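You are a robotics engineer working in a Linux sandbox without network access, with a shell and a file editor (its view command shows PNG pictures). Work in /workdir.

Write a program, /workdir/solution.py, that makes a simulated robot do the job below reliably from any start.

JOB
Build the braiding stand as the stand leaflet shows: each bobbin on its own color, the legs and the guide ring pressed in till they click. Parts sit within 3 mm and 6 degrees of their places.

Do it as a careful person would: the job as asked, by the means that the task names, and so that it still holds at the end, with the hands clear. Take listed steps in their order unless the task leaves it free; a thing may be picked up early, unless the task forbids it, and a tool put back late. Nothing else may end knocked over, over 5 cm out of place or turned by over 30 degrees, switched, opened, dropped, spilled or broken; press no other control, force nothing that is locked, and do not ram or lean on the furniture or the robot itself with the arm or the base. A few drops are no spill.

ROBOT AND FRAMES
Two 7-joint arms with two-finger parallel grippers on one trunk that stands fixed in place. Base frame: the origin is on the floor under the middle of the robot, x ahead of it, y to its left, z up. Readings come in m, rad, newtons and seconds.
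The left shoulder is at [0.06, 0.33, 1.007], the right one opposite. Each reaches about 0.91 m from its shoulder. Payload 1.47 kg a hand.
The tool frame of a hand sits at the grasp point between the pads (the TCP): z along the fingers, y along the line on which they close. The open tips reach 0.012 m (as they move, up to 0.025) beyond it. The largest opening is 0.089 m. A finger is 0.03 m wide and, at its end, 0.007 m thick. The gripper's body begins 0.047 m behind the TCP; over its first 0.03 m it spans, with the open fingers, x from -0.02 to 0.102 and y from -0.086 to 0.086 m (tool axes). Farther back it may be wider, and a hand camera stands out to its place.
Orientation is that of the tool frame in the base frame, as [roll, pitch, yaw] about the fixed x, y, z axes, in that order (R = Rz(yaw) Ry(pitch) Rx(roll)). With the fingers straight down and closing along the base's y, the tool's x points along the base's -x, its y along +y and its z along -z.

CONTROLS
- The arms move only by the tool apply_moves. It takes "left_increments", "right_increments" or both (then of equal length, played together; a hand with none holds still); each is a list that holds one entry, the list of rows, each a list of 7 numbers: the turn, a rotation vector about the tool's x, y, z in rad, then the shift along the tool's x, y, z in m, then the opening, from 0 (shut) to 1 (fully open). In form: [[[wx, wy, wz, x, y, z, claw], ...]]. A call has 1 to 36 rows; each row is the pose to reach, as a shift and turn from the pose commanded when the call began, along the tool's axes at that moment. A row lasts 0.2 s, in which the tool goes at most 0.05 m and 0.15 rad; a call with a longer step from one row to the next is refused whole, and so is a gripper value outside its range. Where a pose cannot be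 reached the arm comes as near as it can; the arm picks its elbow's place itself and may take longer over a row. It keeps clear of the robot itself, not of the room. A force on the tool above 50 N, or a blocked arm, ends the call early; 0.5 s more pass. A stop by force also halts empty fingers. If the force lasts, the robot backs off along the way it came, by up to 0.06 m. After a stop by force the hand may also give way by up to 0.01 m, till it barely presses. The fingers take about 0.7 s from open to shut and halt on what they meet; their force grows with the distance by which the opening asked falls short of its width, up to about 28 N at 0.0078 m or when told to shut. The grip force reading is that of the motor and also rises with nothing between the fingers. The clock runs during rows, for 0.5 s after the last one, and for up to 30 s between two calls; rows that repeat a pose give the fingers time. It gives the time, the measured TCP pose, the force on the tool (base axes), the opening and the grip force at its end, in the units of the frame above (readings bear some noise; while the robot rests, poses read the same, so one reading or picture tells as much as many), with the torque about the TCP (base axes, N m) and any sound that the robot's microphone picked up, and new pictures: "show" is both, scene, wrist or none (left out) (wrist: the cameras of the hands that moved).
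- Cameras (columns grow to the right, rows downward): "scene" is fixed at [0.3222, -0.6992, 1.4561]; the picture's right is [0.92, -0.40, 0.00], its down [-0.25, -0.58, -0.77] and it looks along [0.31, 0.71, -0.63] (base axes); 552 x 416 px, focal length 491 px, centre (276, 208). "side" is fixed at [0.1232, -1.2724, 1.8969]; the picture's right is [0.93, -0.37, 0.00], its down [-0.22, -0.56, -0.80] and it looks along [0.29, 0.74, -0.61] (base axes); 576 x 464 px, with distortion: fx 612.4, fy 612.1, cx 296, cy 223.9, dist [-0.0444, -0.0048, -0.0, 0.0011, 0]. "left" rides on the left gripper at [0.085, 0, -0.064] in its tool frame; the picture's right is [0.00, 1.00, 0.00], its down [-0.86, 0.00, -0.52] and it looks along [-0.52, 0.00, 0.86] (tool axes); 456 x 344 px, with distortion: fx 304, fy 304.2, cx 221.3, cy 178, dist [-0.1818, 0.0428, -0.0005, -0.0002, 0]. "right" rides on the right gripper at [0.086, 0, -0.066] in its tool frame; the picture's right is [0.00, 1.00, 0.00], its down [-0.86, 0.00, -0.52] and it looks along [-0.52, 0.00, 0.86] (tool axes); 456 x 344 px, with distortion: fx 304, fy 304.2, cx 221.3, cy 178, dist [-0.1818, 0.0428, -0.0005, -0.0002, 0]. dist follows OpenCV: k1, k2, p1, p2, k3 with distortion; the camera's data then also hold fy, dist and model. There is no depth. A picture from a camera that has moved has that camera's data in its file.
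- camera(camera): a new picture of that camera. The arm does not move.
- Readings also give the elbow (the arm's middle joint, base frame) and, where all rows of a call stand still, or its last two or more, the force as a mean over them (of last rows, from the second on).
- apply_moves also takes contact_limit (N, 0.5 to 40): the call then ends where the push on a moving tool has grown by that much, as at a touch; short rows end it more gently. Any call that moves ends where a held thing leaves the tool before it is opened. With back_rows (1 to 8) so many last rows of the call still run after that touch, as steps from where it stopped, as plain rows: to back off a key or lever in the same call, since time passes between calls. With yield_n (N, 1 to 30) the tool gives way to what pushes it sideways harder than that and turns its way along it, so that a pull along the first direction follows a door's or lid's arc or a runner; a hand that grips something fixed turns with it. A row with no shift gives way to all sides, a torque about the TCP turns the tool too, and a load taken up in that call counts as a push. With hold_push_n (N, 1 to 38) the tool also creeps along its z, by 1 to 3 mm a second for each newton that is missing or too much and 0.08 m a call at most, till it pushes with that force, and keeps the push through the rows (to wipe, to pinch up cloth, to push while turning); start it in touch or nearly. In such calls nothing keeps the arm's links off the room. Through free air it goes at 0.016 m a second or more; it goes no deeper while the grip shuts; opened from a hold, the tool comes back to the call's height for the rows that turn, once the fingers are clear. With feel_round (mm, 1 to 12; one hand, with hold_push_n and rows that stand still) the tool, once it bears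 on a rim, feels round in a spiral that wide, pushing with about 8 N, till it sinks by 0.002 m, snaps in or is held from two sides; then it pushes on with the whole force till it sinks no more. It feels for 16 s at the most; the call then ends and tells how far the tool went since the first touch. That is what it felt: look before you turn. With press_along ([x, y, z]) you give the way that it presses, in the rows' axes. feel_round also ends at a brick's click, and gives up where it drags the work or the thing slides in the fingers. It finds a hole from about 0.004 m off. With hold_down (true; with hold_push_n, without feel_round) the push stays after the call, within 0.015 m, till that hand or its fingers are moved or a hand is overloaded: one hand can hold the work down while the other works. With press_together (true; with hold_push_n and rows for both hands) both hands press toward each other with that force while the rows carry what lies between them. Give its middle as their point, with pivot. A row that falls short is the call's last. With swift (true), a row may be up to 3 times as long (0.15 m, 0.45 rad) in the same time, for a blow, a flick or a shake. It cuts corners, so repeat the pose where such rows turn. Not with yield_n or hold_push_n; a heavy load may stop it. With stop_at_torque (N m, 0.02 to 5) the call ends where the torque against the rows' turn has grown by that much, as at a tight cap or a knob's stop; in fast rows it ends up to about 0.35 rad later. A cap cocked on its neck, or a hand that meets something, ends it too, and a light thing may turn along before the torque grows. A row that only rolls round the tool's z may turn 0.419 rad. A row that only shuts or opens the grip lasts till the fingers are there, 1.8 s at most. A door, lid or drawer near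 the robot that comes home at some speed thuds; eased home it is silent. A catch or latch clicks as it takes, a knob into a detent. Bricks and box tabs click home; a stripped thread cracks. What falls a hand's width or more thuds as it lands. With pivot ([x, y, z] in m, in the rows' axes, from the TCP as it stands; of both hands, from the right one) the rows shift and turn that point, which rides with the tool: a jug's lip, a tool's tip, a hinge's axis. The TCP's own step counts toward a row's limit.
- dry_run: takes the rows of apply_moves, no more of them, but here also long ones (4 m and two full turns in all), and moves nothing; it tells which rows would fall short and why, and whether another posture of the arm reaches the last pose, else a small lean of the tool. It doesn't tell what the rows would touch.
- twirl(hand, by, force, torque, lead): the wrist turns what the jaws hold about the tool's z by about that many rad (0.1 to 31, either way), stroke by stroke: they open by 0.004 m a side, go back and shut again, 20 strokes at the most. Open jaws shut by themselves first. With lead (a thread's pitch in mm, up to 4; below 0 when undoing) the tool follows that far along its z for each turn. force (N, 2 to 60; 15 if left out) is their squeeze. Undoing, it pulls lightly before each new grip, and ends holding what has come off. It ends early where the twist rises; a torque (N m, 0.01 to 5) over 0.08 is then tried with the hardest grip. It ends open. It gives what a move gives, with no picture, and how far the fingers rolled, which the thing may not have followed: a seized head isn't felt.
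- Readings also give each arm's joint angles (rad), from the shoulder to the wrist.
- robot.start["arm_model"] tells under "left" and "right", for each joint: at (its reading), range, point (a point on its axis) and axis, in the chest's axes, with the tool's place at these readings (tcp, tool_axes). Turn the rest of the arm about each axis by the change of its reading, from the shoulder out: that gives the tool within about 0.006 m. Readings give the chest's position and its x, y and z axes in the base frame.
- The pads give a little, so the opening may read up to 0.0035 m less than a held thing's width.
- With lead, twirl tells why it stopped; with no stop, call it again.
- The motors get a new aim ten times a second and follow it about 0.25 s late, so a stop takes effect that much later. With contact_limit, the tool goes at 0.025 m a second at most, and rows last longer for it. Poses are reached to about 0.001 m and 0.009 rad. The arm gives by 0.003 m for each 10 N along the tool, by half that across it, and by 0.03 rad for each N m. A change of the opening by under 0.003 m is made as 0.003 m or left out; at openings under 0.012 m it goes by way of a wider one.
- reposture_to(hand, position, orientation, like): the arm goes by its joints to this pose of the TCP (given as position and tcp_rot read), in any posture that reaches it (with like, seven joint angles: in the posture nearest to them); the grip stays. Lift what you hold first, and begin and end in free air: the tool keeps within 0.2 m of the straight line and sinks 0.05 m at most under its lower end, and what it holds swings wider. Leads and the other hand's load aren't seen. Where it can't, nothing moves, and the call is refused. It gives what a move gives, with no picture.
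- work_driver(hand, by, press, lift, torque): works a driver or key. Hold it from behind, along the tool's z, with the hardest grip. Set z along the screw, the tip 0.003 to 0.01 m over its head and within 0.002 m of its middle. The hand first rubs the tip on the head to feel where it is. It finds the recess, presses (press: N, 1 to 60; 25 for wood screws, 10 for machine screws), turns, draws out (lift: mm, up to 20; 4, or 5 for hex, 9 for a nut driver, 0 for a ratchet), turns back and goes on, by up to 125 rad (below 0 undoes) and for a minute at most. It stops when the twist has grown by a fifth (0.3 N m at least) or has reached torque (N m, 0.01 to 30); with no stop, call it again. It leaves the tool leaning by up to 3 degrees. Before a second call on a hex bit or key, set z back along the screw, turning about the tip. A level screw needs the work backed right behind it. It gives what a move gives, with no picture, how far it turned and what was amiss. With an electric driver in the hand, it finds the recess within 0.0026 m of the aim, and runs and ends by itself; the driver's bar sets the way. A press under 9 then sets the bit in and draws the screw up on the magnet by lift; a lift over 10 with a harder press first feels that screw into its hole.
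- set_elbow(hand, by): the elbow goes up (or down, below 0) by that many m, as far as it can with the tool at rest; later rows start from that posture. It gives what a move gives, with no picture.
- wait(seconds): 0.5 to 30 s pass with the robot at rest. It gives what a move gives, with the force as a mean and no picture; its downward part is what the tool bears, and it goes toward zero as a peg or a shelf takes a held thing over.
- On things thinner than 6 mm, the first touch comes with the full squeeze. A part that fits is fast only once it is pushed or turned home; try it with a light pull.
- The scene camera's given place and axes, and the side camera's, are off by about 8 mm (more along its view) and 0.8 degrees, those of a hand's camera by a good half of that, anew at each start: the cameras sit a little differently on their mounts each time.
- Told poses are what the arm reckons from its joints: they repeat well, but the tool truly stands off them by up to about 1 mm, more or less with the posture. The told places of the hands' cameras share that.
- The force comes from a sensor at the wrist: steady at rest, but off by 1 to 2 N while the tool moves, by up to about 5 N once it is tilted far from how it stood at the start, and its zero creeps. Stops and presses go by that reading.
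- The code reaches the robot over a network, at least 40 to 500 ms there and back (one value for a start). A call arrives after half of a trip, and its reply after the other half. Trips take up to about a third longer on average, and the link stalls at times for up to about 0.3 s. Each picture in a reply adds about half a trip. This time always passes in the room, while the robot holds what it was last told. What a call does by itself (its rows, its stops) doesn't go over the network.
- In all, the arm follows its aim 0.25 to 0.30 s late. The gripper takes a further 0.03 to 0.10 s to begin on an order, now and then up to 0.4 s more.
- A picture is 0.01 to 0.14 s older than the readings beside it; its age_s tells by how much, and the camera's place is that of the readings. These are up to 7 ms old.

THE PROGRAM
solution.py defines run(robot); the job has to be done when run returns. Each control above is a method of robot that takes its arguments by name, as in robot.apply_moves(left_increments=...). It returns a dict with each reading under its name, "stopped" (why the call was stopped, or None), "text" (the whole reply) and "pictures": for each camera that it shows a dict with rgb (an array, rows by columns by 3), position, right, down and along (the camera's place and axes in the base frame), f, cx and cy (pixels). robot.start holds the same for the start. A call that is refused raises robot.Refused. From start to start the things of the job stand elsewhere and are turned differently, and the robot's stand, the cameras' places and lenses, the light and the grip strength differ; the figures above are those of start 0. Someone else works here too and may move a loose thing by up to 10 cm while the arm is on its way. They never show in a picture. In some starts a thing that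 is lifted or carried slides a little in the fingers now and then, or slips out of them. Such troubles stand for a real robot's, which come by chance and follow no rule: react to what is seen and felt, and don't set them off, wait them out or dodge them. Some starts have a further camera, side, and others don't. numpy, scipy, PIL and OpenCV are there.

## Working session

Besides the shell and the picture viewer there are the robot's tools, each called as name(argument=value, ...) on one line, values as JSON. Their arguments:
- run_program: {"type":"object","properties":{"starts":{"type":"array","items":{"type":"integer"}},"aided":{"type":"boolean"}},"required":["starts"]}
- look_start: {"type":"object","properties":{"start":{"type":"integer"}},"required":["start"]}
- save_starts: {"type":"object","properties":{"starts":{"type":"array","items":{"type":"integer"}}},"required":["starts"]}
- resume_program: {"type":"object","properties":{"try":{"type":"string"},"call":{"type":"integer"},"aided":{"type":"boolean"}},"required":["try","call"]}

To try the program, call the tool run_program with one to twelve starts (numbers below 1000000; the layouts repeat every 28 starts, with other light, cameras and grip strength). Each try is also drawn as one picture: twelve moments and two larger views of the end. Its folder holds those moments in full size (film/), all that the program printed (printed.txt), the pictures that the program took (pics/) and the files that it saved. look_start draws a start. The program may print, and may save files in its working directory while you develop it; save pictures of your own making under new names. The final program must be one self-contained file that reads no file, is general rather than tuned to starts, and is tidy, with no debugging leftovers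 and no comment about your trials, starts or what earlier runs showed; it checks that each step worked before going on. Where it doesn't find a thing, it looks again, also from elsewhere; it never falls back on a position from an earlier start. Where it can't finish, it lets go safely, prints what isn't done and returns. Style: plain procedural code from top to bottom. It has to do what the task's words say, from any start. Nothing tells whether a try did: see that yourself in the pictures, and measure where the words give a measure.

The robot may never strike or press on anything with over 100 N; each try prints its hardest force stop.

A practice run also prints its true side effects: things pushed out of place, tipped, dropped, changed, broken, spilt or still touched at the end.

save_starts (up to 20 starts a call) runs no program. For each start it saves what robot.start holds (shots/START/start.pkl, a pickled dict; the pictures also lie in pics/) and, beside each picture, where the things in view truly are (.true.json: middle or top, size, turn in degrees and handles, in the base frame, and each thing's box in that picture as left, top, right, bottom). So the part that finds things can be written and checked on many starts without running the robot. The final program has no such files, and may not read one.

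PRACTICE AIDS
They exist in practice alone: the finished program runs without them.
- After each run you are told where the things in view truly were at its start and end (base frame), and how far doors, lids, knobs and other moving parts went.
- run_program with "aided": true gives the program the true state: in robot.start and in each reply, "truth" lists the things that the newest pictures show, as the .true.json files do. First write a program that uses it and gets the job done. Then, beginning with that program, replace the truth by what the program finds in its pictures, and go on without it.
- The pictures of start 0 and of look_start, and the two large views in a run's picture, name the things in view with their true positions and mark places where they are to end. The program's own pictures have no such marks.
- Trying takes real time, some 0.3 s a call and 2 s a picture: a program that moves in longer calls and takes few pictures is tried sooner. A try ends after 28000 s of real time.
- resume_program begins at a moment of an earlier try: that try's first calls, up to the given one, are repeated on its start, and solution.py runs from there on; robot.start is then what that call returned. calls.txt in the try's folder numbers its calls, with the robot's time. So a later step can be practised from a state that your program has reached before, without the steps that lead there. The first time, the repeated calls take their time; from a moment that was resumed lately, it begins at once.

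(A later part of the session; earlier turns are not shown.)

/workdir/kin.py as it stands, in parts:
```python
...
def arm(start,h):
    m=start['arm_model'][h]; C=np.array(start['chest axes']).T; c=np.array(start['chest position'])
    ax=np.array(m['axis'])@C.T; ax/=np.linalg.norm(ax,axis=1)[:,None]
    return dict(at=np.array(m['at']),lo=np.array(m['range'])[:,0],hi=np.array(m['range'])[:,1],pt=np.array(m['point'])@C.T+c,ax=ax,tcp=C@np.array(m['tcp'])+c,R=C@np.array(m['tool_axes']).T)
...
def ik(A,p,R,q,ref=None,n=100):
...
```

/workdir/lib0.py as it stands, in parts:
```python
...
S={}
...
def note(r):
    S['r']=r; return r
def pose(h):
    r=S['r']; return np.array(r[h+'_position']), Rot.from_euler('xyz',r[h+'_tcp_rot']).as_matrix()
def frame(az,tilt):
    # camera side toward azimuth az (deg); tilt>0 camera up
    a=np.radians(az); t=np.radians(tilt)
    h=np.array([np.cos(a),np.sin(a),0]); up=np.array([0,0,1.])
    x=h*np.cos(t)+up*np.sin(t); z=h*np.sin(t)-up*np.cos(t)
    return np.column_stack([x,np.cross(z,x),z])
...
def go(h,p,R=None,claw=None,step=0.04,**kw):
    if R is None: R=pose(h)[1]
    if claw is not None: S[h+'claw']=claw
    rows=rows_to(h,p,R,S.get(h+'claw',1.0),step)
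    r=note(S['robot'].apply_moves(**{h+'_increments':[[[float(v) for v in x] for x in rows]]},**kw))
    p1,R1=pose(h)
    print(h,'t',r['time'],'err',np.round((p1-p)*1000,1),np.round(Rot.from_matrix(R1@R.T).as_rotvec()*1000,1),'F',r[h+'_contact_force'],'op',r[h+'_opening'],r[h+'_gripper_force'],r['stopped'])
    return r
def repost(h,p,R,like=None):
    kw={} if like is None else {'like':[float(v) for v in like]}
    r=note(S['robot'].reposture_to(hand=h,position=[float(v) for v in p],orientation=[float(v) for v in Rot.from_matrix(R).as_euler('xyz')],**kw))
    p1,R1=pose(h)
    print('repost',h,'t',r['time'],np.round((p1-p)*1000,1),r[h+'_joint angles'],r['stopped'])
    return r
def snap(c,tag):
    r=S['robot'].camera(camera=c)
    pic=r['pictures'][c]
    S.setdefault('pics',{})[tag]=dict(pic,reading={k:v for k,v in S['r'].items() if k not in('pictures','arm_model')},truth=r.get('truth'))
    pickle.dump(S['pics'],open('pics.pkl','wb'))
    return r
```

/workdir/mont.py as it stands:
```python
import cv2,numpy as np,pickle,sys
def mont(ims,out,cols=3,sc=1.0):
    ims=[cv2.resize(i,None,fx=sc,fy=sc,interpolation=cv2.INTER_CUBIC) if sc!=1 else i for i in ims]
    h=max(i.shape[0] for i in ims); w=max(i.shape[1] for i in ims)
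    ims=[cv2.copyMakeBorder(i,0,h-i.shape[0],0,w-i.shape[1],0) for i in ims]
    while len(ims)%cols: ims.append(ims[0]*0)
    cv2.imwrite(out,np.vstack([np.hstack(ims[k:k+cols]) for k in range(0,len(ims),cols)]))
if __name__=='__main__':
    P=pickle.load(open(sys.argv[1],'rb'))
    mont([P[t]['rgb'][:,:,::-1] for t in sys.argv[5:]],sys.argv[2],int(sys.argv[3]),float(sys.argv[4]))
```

View /workdir/v/a.png

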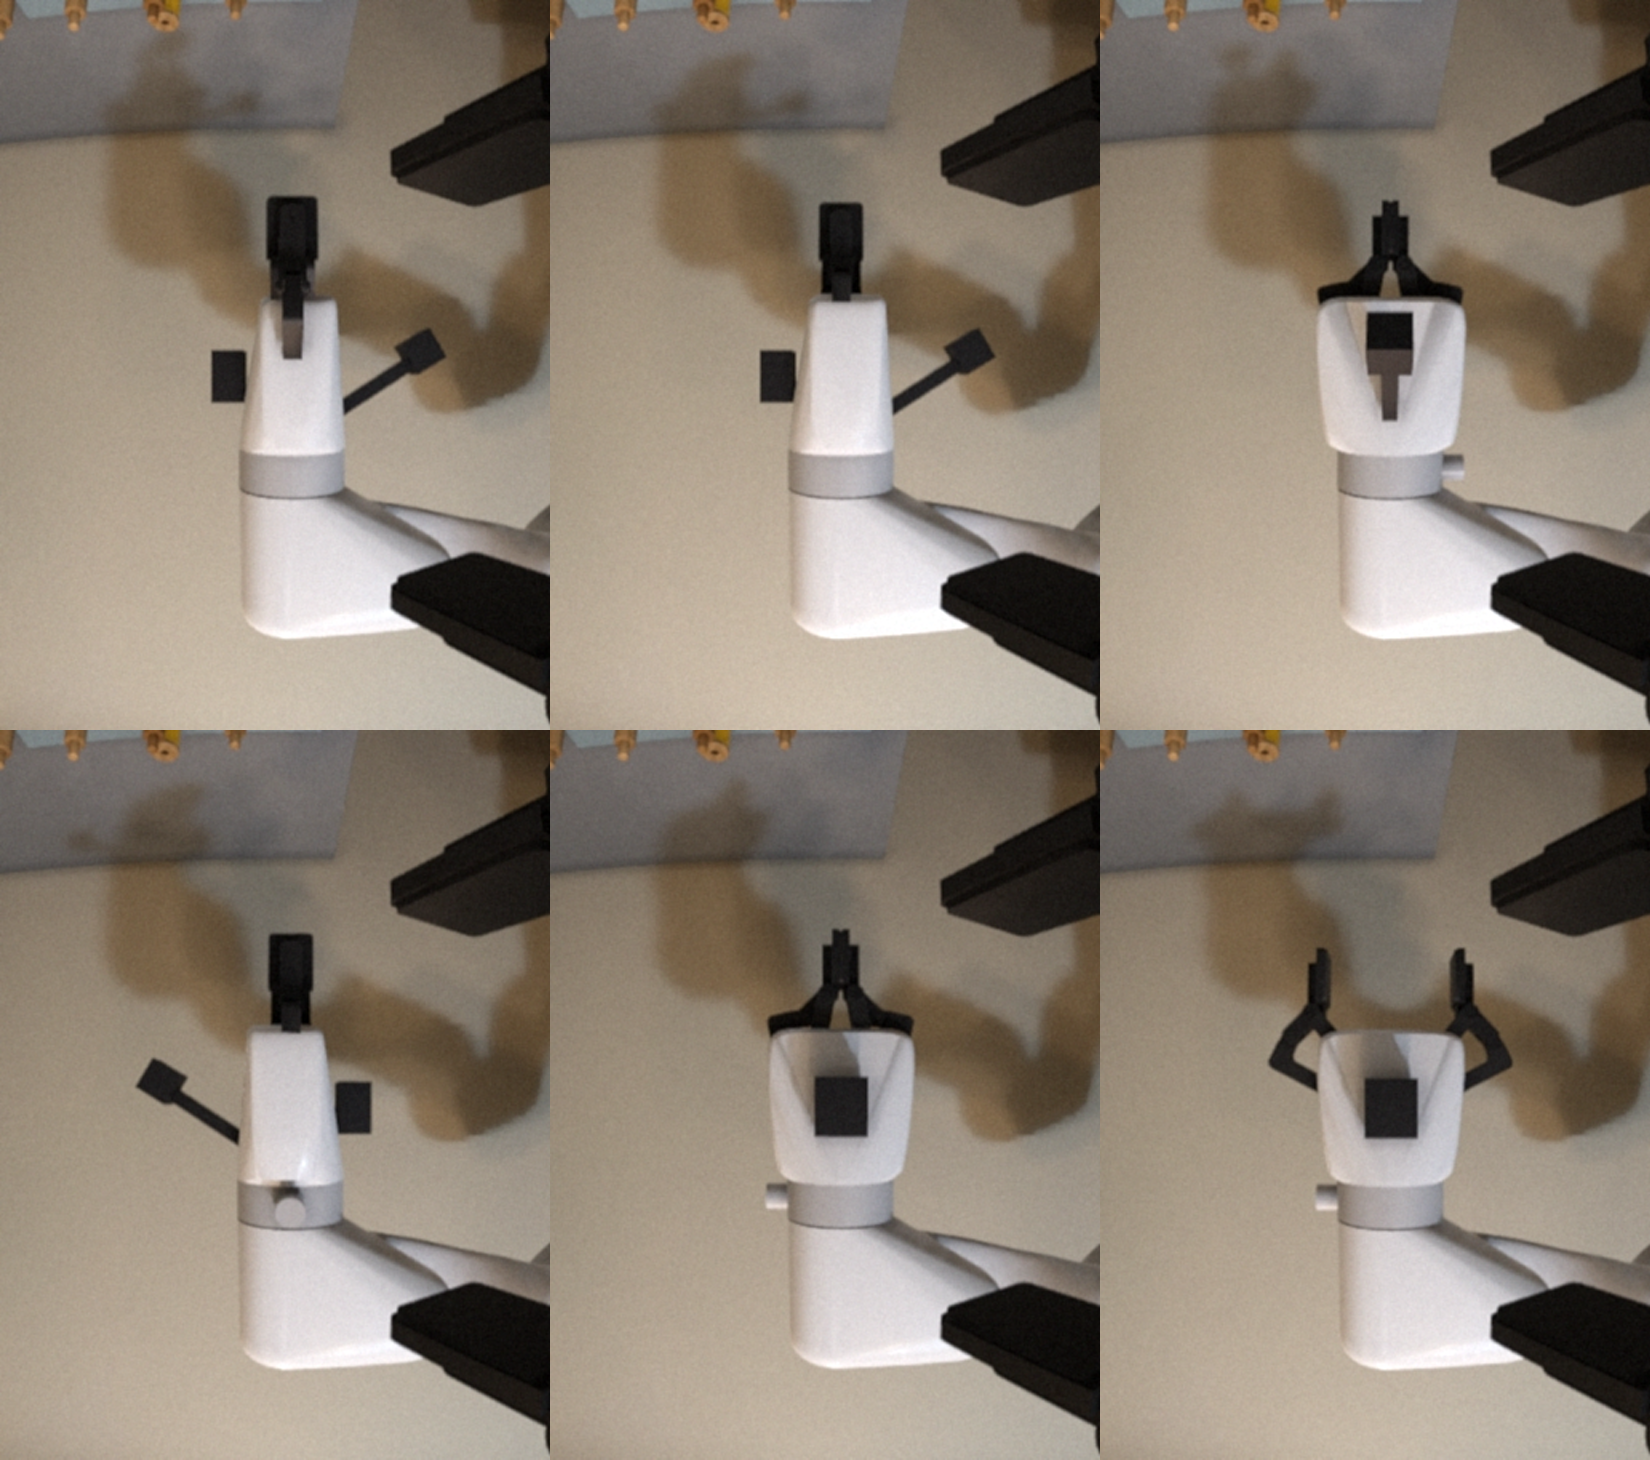

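View /workdir/v/b.png

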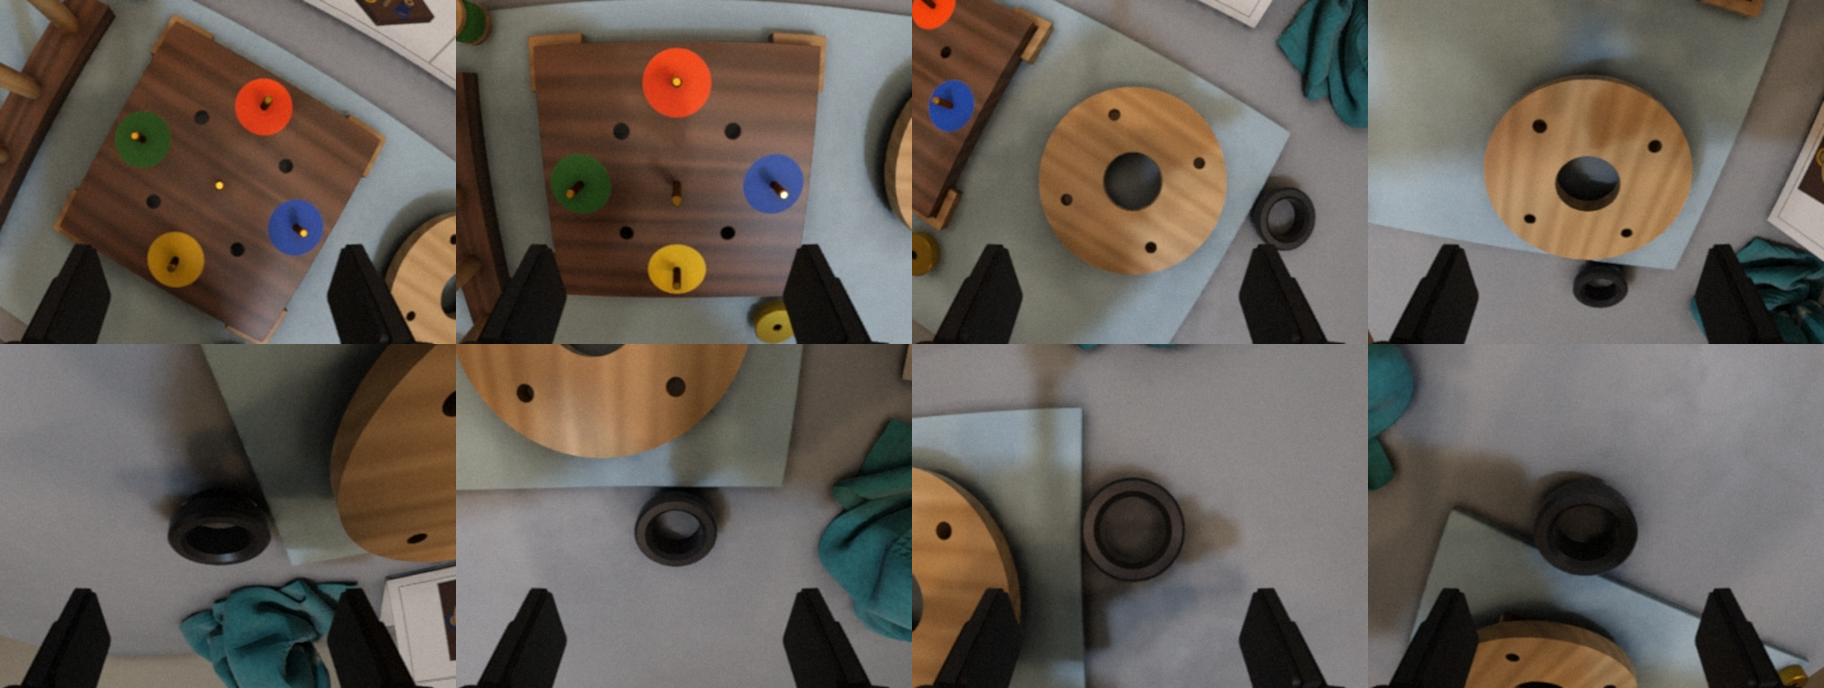

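```bash
cd /workdir; cat > vis0.py <<'E'
import numpy as np, cv2, pickle
from scipy.spatial.transform import Rotation as Rot
from scipy.optimize import least_squares
np.set_printoptions(precision=4,suppress=True,linewidth=150)
def cam(pic,c=np.zeros(6)):
    R=Rot.from_matrix(np.array([pic['right'],pic['down'],pic['along']]).T).as_matrix()
    return dict(R=R@Rot.from_rotvec(c[3:]).as_matrix(),t=np.array(pic['position'])+R@c[:3],f=np.array([pic['f'],pic.get('fy',pic['f'])]),c=np.array([pic['cx'],pic['cy']]),d=np.array(pic.get('dist',np.zeros(5))))
def proj(C,P):
    X=(np.asarray(P)-C['t'])@C['R']; x=X[...,0]/X[...,2]; y=X[...,1]/X[...,2]; r=x*x+y*y; k1,k2,p1,p2,k3=C['d']
    g=1+r*(k1+r*(k2+r*k3))
    return np.stack([x*g+2*p1*x*y+p2*(r+2*x*x),y*g+p1*(r+2*y*y)+2*p2*x*y],-1)*C['f']+C['c']
def ray(C,uv):
    K=np.array([[C['f'][0],0,C['c'][0]],[0,C['f'][1],C['c'][1]],[0,0,1]])
    n=cv2.undistortPointsIter(np.asarray(uv,float).reshape(-1,1,2),K,C['d'],None,None,(3,30,1e-9))[:,0]
    return np.c_[n,np.ones(len(n))]@C['R'].T
def onz(C,uv,z):
    d=ray(C,uv); return C['t']+d*((z-C['t'][2])/d[:,2])[:,None]
def samp(im,uv):
    return cv2.remap(im,uv[...,0].astype('f4'),uv[...,1].astype('f4'),cv2.INTER_LINEAR,borderMode=cv2.BORDER_REPLICATE)
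def ortho(pic,C,ctr,half,res=0.0004,ax=((0,-1,0),(-1,0,0))):
    g=np.arange(-half,half,res); P=np.array(ctr)+g[None,:,None]*np.array(ax[0])+g[:,None,None]*np.array(ax[1])
    return samp(pic['rgb'],proj(C,P))
def circ(c,r,n=60):
    a=np.linspace(0,2*np.pi,n,endpoint=False); N=np.c_[np.cos(a),np.sin(a),0*a]; return np.array(c)+r*N,N
def edges(im,C,P,N,w):
    u=proj(C,P); T=np.cross([0,0,1],N); t=proj(C,P+1e-4*T)-u; n=np.c_[t[:,1],-t[:,0]]; n/=np.linalg.norm(n,axis=1)[:,None]
    s=np.arange(-w-1,w+1.01,.25); pr=samp(im,u[:,None]+s[None,:,None]*n[:,None])
    g=np.linalg.norm(pr[:,8:]-pr[:,:-8],axis=2); s=s[4:-4]
    k=g.argmax(1); gm=g.max(1); W=np.clip(g-0.6*gm[:,None],0,None)*(np.abs(s[None]-s[k][:,None])<2)
    o=(W*s).sum(1)/(W.sum(1)+1e-9)
    ok=(gm>10)&(u[:,0]>5)&(u[:,0]<450)&(u[:,1]>5)&(u[:,1]<339)
    return u+o[:,None]*n,n,ok
E
cat > m1.py <<'E'
from vis0 import *
from mont import mont
P=pickle.load(open('runs/005_start0/pics.pkl','rb'))
tags=[t for t in P if t.startswith('base')]; ttags=[t for t in P if t.startswith('top')]
D=np.array([[1,0,0],[0,1,0],[-1,0,0],[0,-1,0]]); H=np.array([[1,1,0],[-1,1,0],[-1,-1,0],[1,-1,0]])/2**.5
names='cx cy z Rs rs Rh rh tx ty tz Ro Ri Rt rt'.split()
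x=np.r_[np.zeros(6),.69,.015,.764,.066,.02,.05,.005,.71,-.21,.777,.07,.021,.05,.0045]
def model(x,t):
    cx,cy,z,Rs,rs,Rh,rh,tx,ty,tz,Ro,Ri,Rt,rt=x[6:]
    if t.startswith('base'):
        c=np.array([cx,cy,z]); L=[circ(c+Rs*d,rs) for d in D]+[circ(c+Rh*d,rh,24) for d in H]
    else:
        c=np.array([tx,ty,tz]); L=[circ(c,Ro,100),circ(c,Ri)]+[circ(c+Rt*d,rt,24) for d in H]
    return np.vstack([l[0] for l in L]),np.vstack([l[1] for l in L])
T=tags+ttags
ims={t:cv2.GaussianBlur(P[t]['rgb'].astype('f4'),(0,0),.7) for t in T}
for w in [14,12,10,8,8,6,6,4,3,2,2]:
    E={t:edges(ims[t],cam(P[t],x[:6]),*model(x,t),w) for t in T}
    def res(x): return np.concatenate([(((proj(cam(P[t],x[:6]),model(x,t)[0])-E[t][0])*E[t][1]).sum(1))[E[t][2]] for t in T])
    s=least_squares(res,x,loss='cauchy',f_scale=w/5,x_scale=.001); x=s.x
print(x[:6],dict(zip(names,x[6:].round(4).tolist())),np.median(np.abs(s.fun)))
np.save('cal0.npy',x[:6])
out=[]
for t in T:
    def r1(d): return (((proj(cam(P[t],x[:6]),model(x,t)[0]+d)-E[t][0])*E[t][1]).sum(1))[E[t][2]]
    s=least_squares(r1,np.zeros(3),loss='cauchy',f_scale=.4,x_scale=.001); print(t,s.x*1000,np.median(np.abs(s.fun)))
    im=cv2.resize(P[t]['rgb'][:,:,::-1],None,fx=2,fy=2)
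    for u in proj(cam(P[t],x[:6]),model(x,t)[0]): cv2.circle(im,tuple(int(v) for v in u*2+1),1,(0,255,0),-1)
    out.append(im)
mont([out[1],out[3],out[7],out[10]],'v/a.png',2,.8)
E
python3 m1.py
```

```text
[ 0.001  -0.0023 -0.0027  0.0028  0.0031  0.0008] {'cx': 0.6897, 'cy': 0.015, 'z': 0.7698, 'Rs': 0.0664, 'rs': 0.0214, 'Rh': 0.0511, 'rh': 0.0052, 'tx': 0.7097, 'ty': -0.2101, 'tz': 0.7755, 'Ro': 0.0704, 'Ri': 0.0218, 'Rt': 0.0513, 'rt': 0.0043} 0.1674289378703807
base30 [-0.0979  0.0811  0.0488] 0.15345063009006027
base60 [-0.0353  0.1587 -0.1162] 0.1495634186419932
base0 [ 0.1045 -0.0078  0.0932] 0.16779077832575834
base-40 [ 0.0806 -0.1341  0.2229] 0.1688777726818761
base100 [-0.0748 -0.1316 -0.0839] 0.13283145993435752
base150 [ 0.1646 -0.1085 -0.1575] 0.15666461969627563
top30 [ 0.174  -0.4851  0.0825] 0.10369744934285668
top60 [0.0398 0.1325 0.1054] 0.09877230322092456
top0 [-0.1839 -0.0667 -0.1036] 0.09956221859642066
top-40 [0.0981 0.0331 0.2971] 0.08977129115637562
top100 [ 0.0225  0.029  -0.1668] 0.09217208582260536
top150 [ 0.1461 -0.0968 -0.1664] 0.10652931066028729
```

View /workdir/v/a.png

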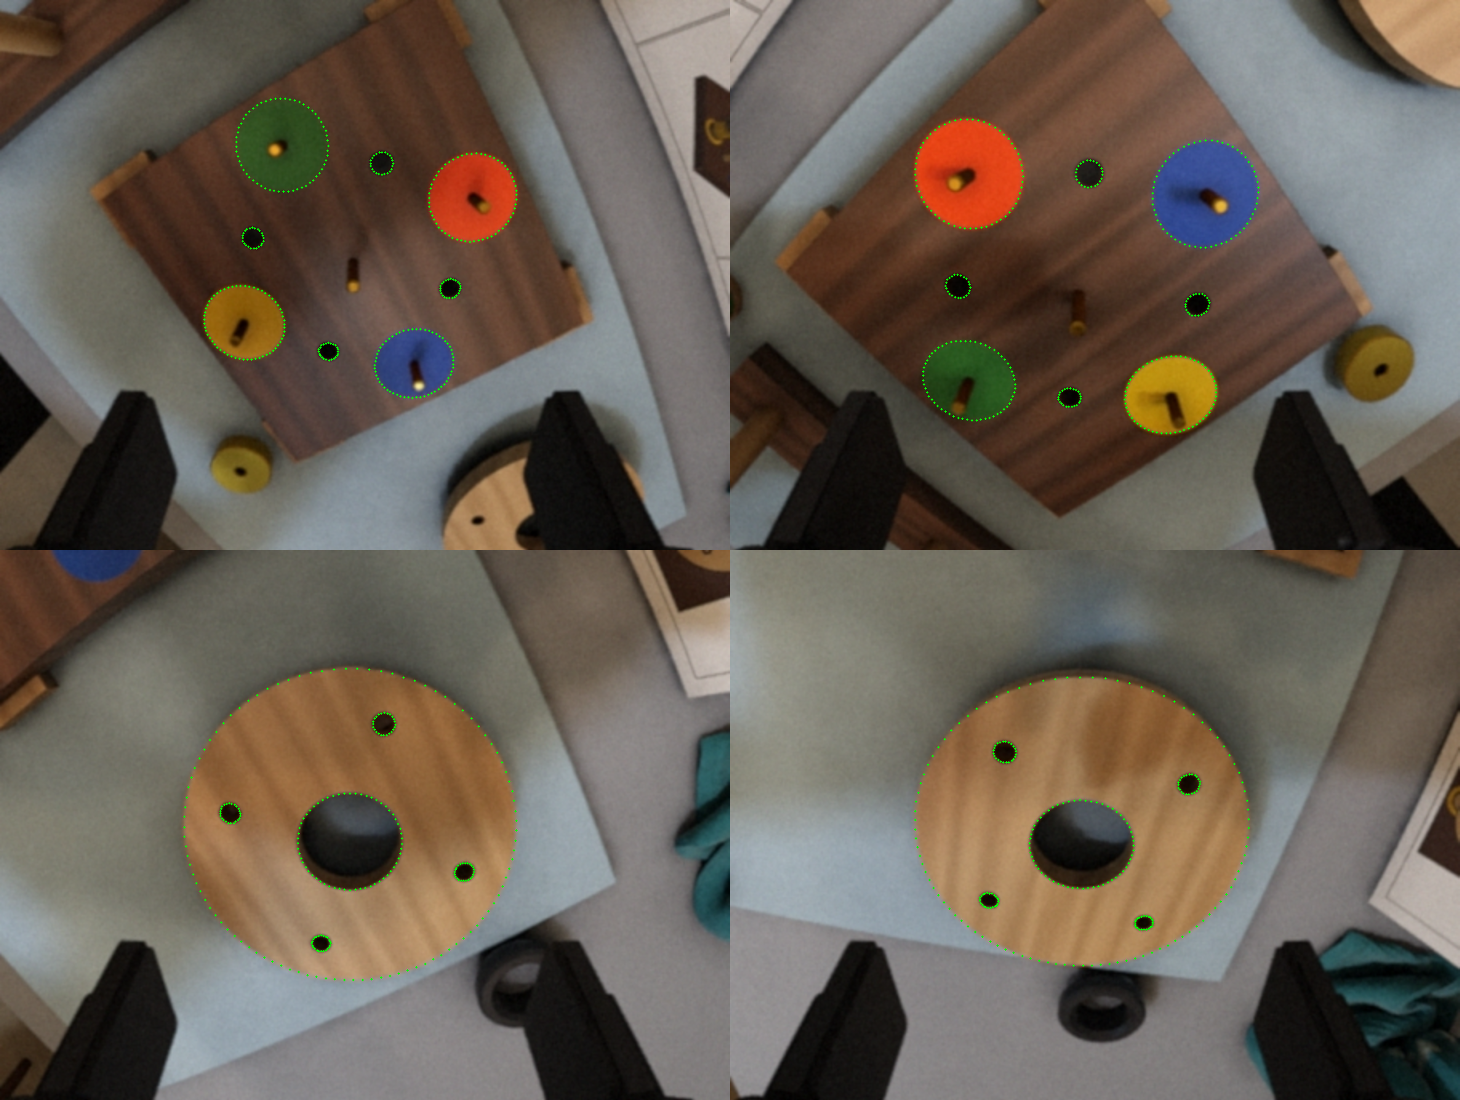

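```bash
cd /workdir; cat > body.py <<'E'
def goq(h,p,R,ref):
    A=arm(S['robot'].start,h); q,e=ik(A,np.array(p),R,ref,np.array(ref)); print('ik',np.round(q,2),e)
    return repost(h,p,R,q)
def fine(h,p,R):
    for k in range(3):
        go(h,p,R)
        if np.linalg.norm(pose(h)[0]-p)<0.0003: break
def claw(h,c):
    S[h+'claw']=c
    r=note(S['robot'].apply_moves(**{h+'_increments':[[[0,0,0,0,0,0,c]]]}))
    print('claw',c,r['time'],r[h+'_opening'],r[h+'_gripper_force'],r[h+'_contact_force'],r[h+'_position'])
def push(h,d,lim,**kw):
    p,R=pose(h); v=R.T@np.array(d); n=int(np.ceil(np.linalg.norm(d)/0.002))
    r=note(S['robot'].apply_moves(**{h+'_increments':[[[0,0,0,*[float(x) for x in v*k/n],S[h+'claw']] for k in range(1,n+1)]]},contact_limit=lim,**kw))
    show(h,r)
def show(h,r):
    print('  >',r['time'],r[h+'_position'],r[h+'_contact_force'],r[h+'_ft_torque'],r[h+'_opening'],r['stopped'],{k:v for k,v in r.items() if not any(k.startswith(x) for x in('left_','right_','chest','text','truth','pictures','time','stopped'))})
def run(robot):
    S['robot']=robot; note(robot.start)
    ref=[0.3,0,0,1.8,0,1.2,0]
    z=np.array([.52,.854,0]); x=np.array([.854,-.52,0]); R=np.column_stack([x,np.cross(z,x),z]); R=Rot.from_matrix(R).as_matrix()
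    cam=np.array([0.52,0.0,1.0]); pv=cam-R@np.array([.085,0,-.064]); Rv=R
    go('left',[0.5,0.3,1.05]); goq('left',[0.5,0.3,1.05],frame(0,0),ref)
    go('right',[0.42,-0.15,1.1])
    goq('right',pv+[0,-.06,0],Rv,[-0.6,-0.3,0,2.0,0.8,0.3,0])
    h='left'
    def view(tag,dz=0):
        go(h,[0.52,0.22,1.04+dz],frame(0,0)); go(h,[0.52,0.13,1.02+dz],frame(0,0)); snap('right',tag+'_s0'); snap('left',tag+'_own')
        go(h,[0.52,0.13,1.02+dz],frame(-90,0)); snap('right',tag+'_s90'); go(h,[0.52,0.22,1.04+dz],frame(0,0))
    # bobbin
    go(h,[0.493,0.225,0.96],frame(180+40,0),claw=0.6); 
    fine(h,[0.493,0.225,0.83],frame(220,0)); snap('left','bob_pre')
    fine(h,[0.493,0.225,0.79],frame(220,0)); claw(h,0.0); snap('left','bob_held')
    go(h,[0.493,0.225,0.96]); view('bob')
    go(h,[0.493,0.225,0.96],frame(220,0)); go(h,[0.493,0.225,0.80]); push(h,[0,0,-0.02],3); claw(h,0.6); go(h,[0.493,0.225,0.96])
    # leg
    go(h,[0.56,0.185,0.96],frame(0,0),claw=0.5); fine(h,[0.56,0.185,0.93],frame(0,0)); snap('left','leg_pre')
    fine(h,[0.56,0.185,0.88],frame(0,0)); claw(h,0.0); snap('left','leg_held')
    push(h,[0,0,0.03],30)
    go(h,[0.56,0.185,1.06]); view('leg',0.1)
    go(h,[0.52,0.16,1.07],frame(-90,0)); snap('right','leg_s2'); go(h,[0.52,0.22,1.1],frame(0,0))
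    go('right',pv+[0,-.3,0.1],Rv)
    go(h,[0.654,0.051,1.06],frame(0,0)); fine(h,[0.654,0.051,0.905],frame(0,0)); snap('left','leg_over')
    push(h,[0,0,-0.03],4); snap('left','leg_touch')
    r=note(robot.wait(seconds=0.5)); show(h,r)
    r=note(robot.apply_moves(left_increments=[[[0,0,0,0,0,0,0]]*5],hold_push_n=35,feel_round=3)); show(h,r); print(r['text'][:1500])
    snap('left','leg_in')
    push(h,[0,0,-0.01],35)
    claw(h,0.5); go(h,[0.654,0.051,0.97]); snap('left','leg_done')
E
cat lib0.py kin.py body.py > solution.py
```

```text
(no output)
```

run_program(starts=[0], aided=true)

```text
start 0: the program ran to its end; ended at 101 s after 64 calls; force stops 0; side effects: none; picture: runs/006_start0/film.png
truly, at the start (base frame, m): large counterweight middle [0.556, -0.073, 0.755], turned -117.0 degrees; small counterweight middle [0.499, -0.291, 0.755], turned -81.0 degrees; wound bobbin middle [0.831, 0.271, 0.758], turned -146.0 degrees; wound bobbin middle [0.493, 0.225, 0.766], turned 153.0 degrees; wound bobbin middle [0.65, 0.323, 0.766], turned 125.0 degrees; wound bobbin middle [0.805, 0.164, 0.766], turned -99.0 degrees; round stand top middle [0.71, -0.21, 0.77], turned -90.0 degrees; stand leg middle [0.56, 0.185, 0.823], turned -90.0 degrees; stand leg middle [0.62, 0.185, 0.823], turned -90.0 degrees; stand leg middle [0.68, 0.185, 0.823], turned -90.0 degrees; stand leg middle [0.74, 0.185, 0.823], turned -90.0 degrees; guide ring middle [0.746, -0.338, 0.75], turned 68.0 degrees; stand parts board middle [0.65, 0.015, 0.753], turned -90.0 degrees; stand base middle [0.69, 0.015, 0.776], turned -90.0 degrees
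truly, at the end (base frame, m): large counterweight middle [0.556, -0.073, 0.755], turned -117.0 degrees; small counterweight middle [0.499, -0.291, 0.755], turned -81.0 degrees; wound bobbin middle [0.831, 0.271, 0.758], turned -146.0 degrees; wound bobbin middle [0.494, 0.225, 0.766], turned 153.0 degrees; wound bobbin middle [0.65, 0.323, 0.766], turned 125.0 degrees; wound bobbin middle [0.805, 0.164, 0.766], turned -99.0 degrees; round stand top middle [0.71, -0.21, 0.77], turned -90.0 degrees; stand leg middle [0.654, 0.051, 0.828], turned -90.0 degrees; stand leg middle [0.62, 0.185, 0.823], turned -90.0 degrees; stand leg middle [0.68, 0.185, 0.823], turned -90.0 degrees; stand leg middle [0.74, 0.185, 0.823], turned -90.0 degrees; guide ring middle [0.746, -0.338, 0.75], turned 68.0 degrees; stand base middle [0.69, 0.015, 0.776], turned -90.0 degrees; stand parts board middle [0.65, 0.015, 0.753], turned -90.0 degrees; stand leaflet middle [0.966, -0.022, 0.873], turned -87.0 degrees
.1, -0.4, -0.2] op 0.0888 0.0 None
left t 83.9 err [-3.3  4.2  0.8] [-1.6  0.  -2. ] F [-0.3, -0.1, 0.7] op 0.016 27.8 None
left t 85.7 err [-0.2  0.9 -0.9] [-1.6 -0.   9. ] F [0.7, 0.1, -0.2] op 0.016 27.9 None
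left t 86.5 err [-0.1  0.7  0.6] [-1.6 -2.  -2. ] F [0.4, 0.2, 0.0] op 0.016 28.2 None
left t 87.3 err [ 0.4 -0.8  0.2] [-1.6  0.   0. ] F [0.5, 0.2, 0.1] op 0.016 27.9 None
  > 89.3 [0.6545, 0.0508, 0.8972] [0.5, 0.2, 0.5] [0.04, 0.08, 0.0] 0.016 stopped in row 6 (left hand): the force on the tool changed by as much as was asked; the commanded pose now lies on the row's line, as far along as the tool got {"left joints allow a turn about the tool's z of": [3.84, -2.793]}
  > 90.6 [0.6546, 0.0506, 0.8974] [0.1, 0.3, 0.4] [0.02, 0.06, 0.0] 0.016 None {}
  > 95.7 [0.6548, 0.0513, 0.8518] [0.7, -0.1, 1.0] [-0.02, 0.1, -0.01] 0.016 stopped in row 5 (left hand): it sank and bears again, or is held from two sides; the commanded pose is now the measured one {"left joints allow a turn about the tool's z of": [3.84, -2.967], 'the left tool went since the first touch': [-0.0006, 0.001, -0.0457], 'heard': 'snap'}
time: 95.7
left_position: [0.6548, 0.0513, 0.8518]
left_tcp_rot: [3.138, 0.007, 0.002]
left_contact_force: [0.7, -0.1, 1.0]
left_mean force: [-1.06, 0.85, 13.64]
left_ft_torque: [-0.02, 0.1, -0.01]
left_opening: 0.016
left_gripper_force: 27.5
left_joint angles: [0.426, 0.766, 0.016, 1.267, -0.005, 1.115, 0.442]
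left_elbow: [0.2788, 0.2298, 1.1821]
right_position: [0.4805, -0.2006, 1.1007]
right_tcp_rot: [-1.573, 0.001, -0.546]
right_contact_force: [0.1, -0.9, -0.1]
right_mean force: [0.02, -0.44, -0.4]
right_ft_torque: [-0.01, 0.0, 0.1]
right_opening: 0.0888
right_gripper_force: 0.1
right_joint angles: [-0.051, -0.424, -0.136, 2.642, 1.759, 1.243, -0.691]
right_elbow: [-0.0141, -0.3332, 1.2949]
left joints allow a turn about the tool's z of: [3.84, -2.967]
the left tool went since the first touch: [-0.0006, 0.001, -0.0457]
chest position: [0.0001, 0.0001, 1.007]
chest axes: [[1.0, 0.0, 0.0], [0.0, 1.0, 0.0], [0.0, 0.0, 1.0]]
heard: snap
stopped in row 5 (left hand): it sank and bears again, or is held from two sides; the commanded pose is now the measured one
  > 97.5 [0.655, 0.0512, 0.8518] [-6.0, 3.2, 14.7] [0.17, 0.44, 0.0] 0.016 None {"left joints allow a turn about the tool's z of": [3.84, -2.967]}
claw 0.5 99.1 0.0444 0.1 [0.6, 0.1, 0.8] [0.6548, 0.0513, 0.852]
left t 101.2 err [  0.4   0.5 -12. ] [0. 0. 0.] F [0.6, 0.3, 0.3] op 0.0444 0.0 None
```

```bash
cd /workdir; grep -n -E "claw|  >" runs/006_start0/printed.txt | cut -c1-330|head -8; python3 -c "
import pickle,cv2,numpy as np
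from mont import mont
P=pickle.load(open('runs/006_start0/pics.pkl','rb'))
mont([np.rot90(P[t]['rgb'][:,:,::-1],-1) for t in 'bob_s0 bob_s90 leg_s0 leg_s2'.split()],'v/a.png',4,1.4)
print(list(P))
mont([P[t]['rgb'][:,:,::-1] for t in 'bob_pre bob_held bob_own leg_pre leg_own leg_over leg_in leg_done'.split()],'v/b.png',4,1)
"
```

```text
14:claw 0.0 21.9 0.03 27.7 [0.0, -0.1, 0.7] [0.4925, 0.2242, 0.7894]
22:  > 44.2 [0.4929, 0.2251, 0.7893] [0.3, -0.2, 0.4] [0.01, 0.04, 0.0] 0.03 stopped in row 8 (left hand): the force on the tool changed by as much as was asked; the commanded pose now lies on the row's line, as far along as the tool got {"left joints allow a turn about the tool's z of": [0.873, -5.934]}
23:claw 0.6 45.2 0.0536 0.0 [0.2, -0.3, 0.5] [0.4929, 0.2251, 0.7893]
32:claw 0.0 57.9 0.016 27.4 [0.2, 0.2, 0.3] [0.5605, 0.1848, 0.8796]
33:  > 61.7 [0.5599, 0.1849, 0.9097] [0.7, -0.2, 0.0] [0.02, 0.11, -0.02] 0.016 None {"left joints allow a turn about the tool's z of": [3.316, -3.491]}
46:  > 89.3 [0.6545, 0.0508, 0.8972] [0.5, 0.2, 0.5] [0.04, 0.08, 0.0] 0.016 stopped in row 6 (left hand): the force on the tool changed by as much as was asked; the commanded pose now lies on the row's line, as far along as the tool got {"left joints allow a turn about the tool's z of": [3.84, -2.793]}
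47:  > 90.6 [0.6546, 0.0506, 0.8974] [0.1, 0.3, 0.4] [0.02, 0.06, 0.0] 0.016 None {}
48:  > 95.7 [0.6548, 0.0513, 0.8518] [0.7, -0.1, 1.0] [-0.02, 0.1, -0.01] 0.016 stopped in row 5 (left hand): it sank and bears again, or is held from two sides; the commanded pose is now the measured one {"left joints allow a turn about the tool's z of": [3.84, -2.967], 'the left tool went since the first touch': [-0.0006, 0.00
['bob_pre', 'bob_held', 'bob_s0', 'bob_own', 'bob_s90', 'leg_pre', 'leg_held', 'leg_s0', 'leg_own', 'leg_s90', 'leg_s2', 'leg_over', 'leg_touch', 'leg_in', 'leg_done']
```

View /workdir/v/a.png

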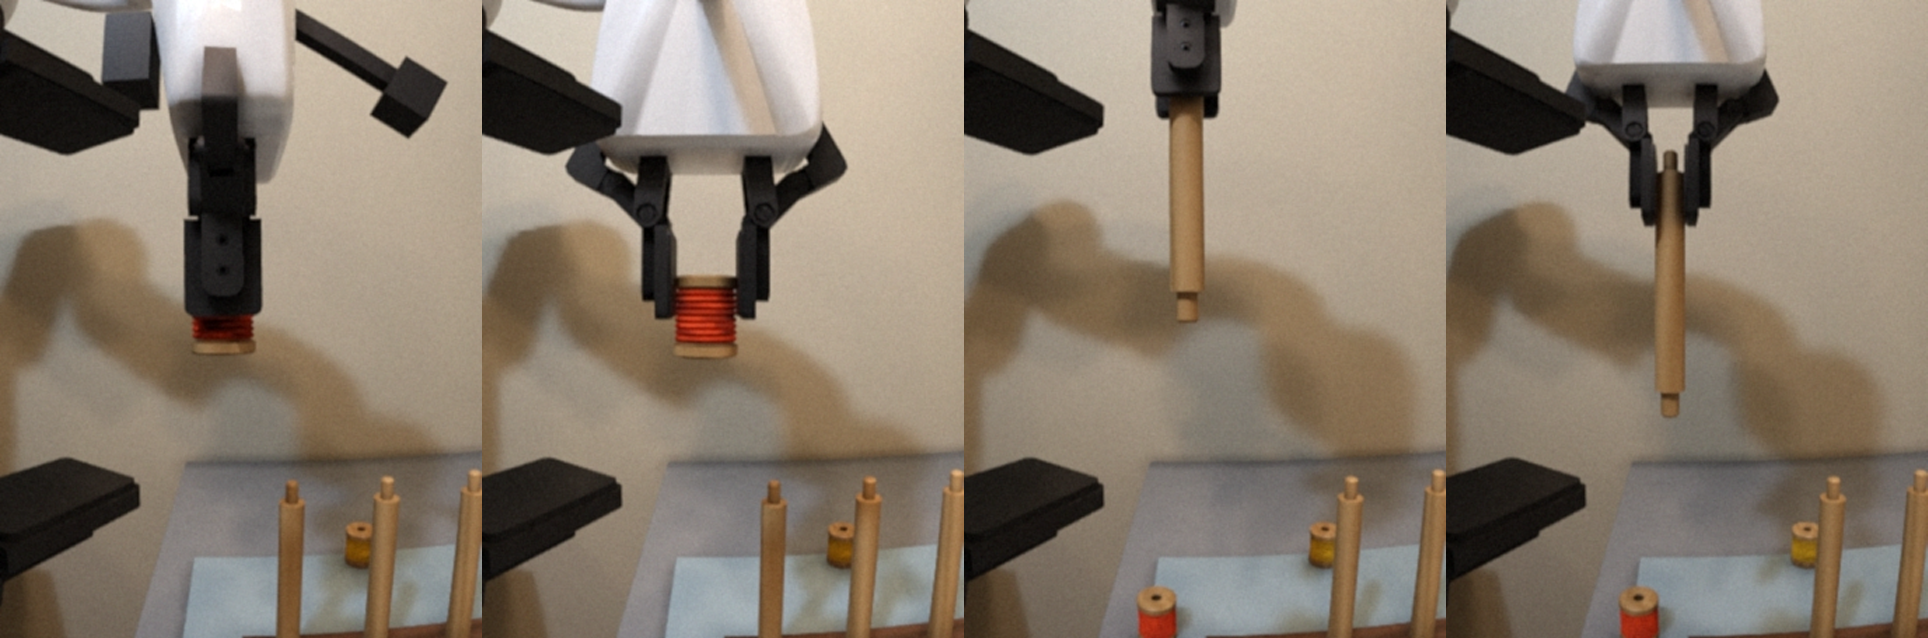

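View /workdir/v/b.png

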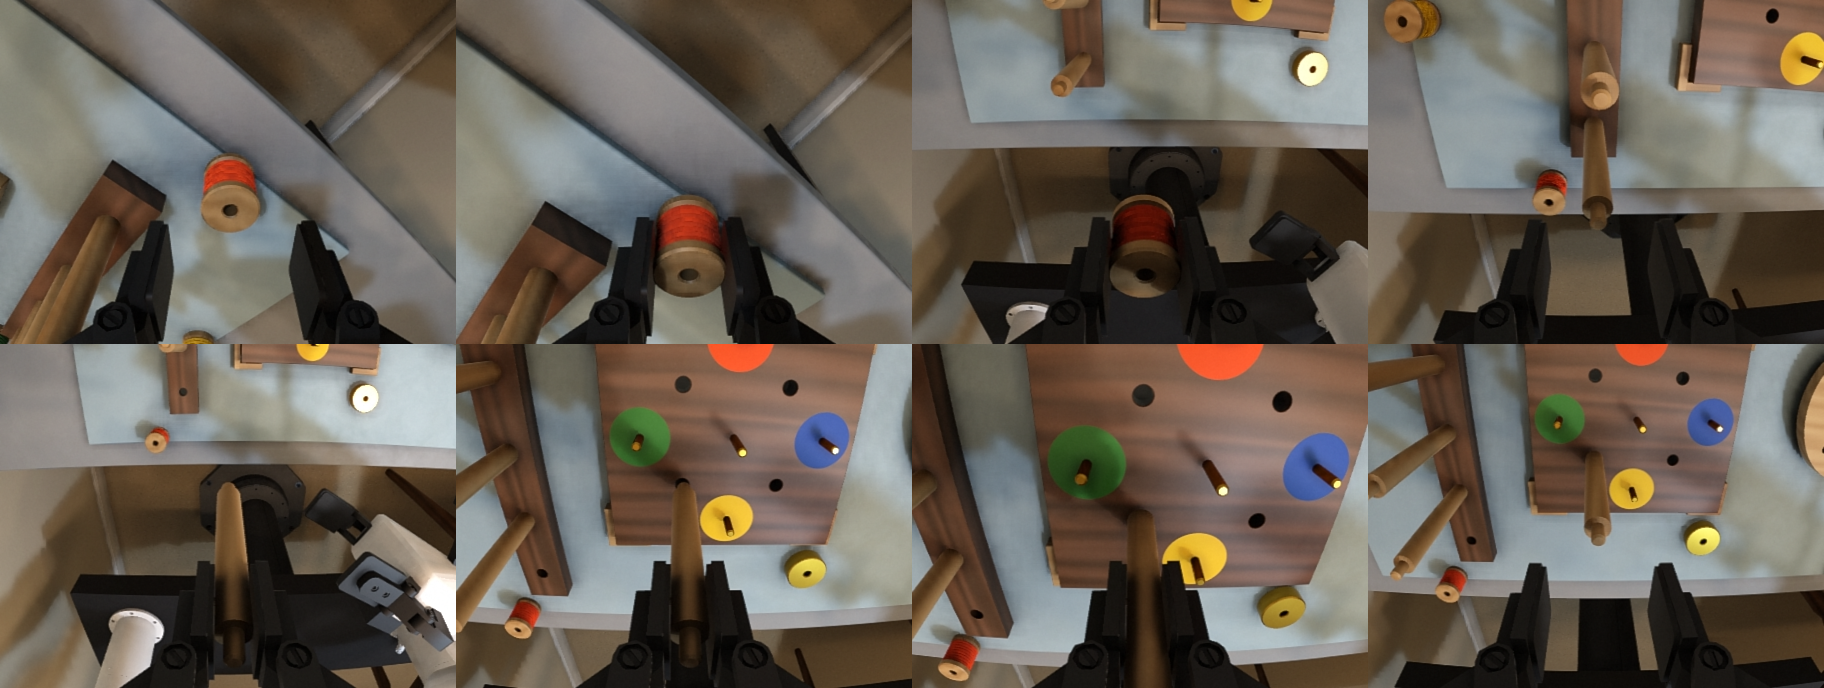

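```bash
cd /workdir; python3 - <<'E'
s=open('body.py').read()
open('lib1.py','w').write(s[:s.index('def run')])
E
cat > body.py <<'E'
def step(h,d,w=(0,0,0),n=1):
    p,R=pose(h); v=R.T@np.array(d); w=R.T@np.array(w)
    r=note(S['robot'].apply_moves(**{h+'_increments':[[[*[float(x) for x in w],*[float(x) for x in v],S[h+'claw']]]*n]}))
    return r
def run(robot):
    S['robot']=robot; note(robot.start)
    ref=[0.3,0,0,1.8,0,1.2,0]; h='left'
    go('left',[0.5,0.3,1.05],claw=0.5); goq('left',[0.5,0.3,1.05],frame(0,0),ref)
    go(h,[0.654,0.051,1.0],frame(-20,0));go(h,[0.654,0.051,0.9],frame(-20,0))
    p0,R0=pose(h); c=np.zeros(3)
    def rep(r):
        p,R=pose(h); print(np.round(c*1000,1),np.round((p-p0)*1000,1),np.round(Rot.from_matrix(R@R0.T).as_rotvec()*1000,0),r[h+'_joint angles'])
    for d in [[0,.0003,0]]*7+[[0,-.0003,0]]*7+[[.0003,0,0]]*7+[[-.0003,0,0]]*7:
        c+=d; rep(step(h,d))
    print('wait'); rep(note(robot.wait(seconds=3)))
    print('updown')
    for k in range(6):
        d=np.array([0,0.0002*(k>2),0]); c+=d
        step(h,[0,0,.01]); rep(step(h,d+[0,0,-.01]))
    print('slow')
    for k in range(3):
        step(h,[0,0,.01]); push(h,[0,0,-.01],5); rep(S['r'])
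    go(h,[0.654,0.051,1.0],frame(0,0)); go(h,[0.56,0.185,0.96],frame(0,0),claw=0.5)
    go(h,[0.56,0.185,0.895],frame(0,0)); claw(h,0.0)
    for k in range(7):
        r=step(h,[0,0,-0.002],n=3); print(r[h+'_position'],r[h+'_contact_force'],r.get(h+'_mean force'),r['stopped'])
    claw(h,0.5); go(h,[0.56,0.185,0.96])
E
cat lib0.py kin.py lib1.py body.py > solution.py
```

```text
(no output)
```

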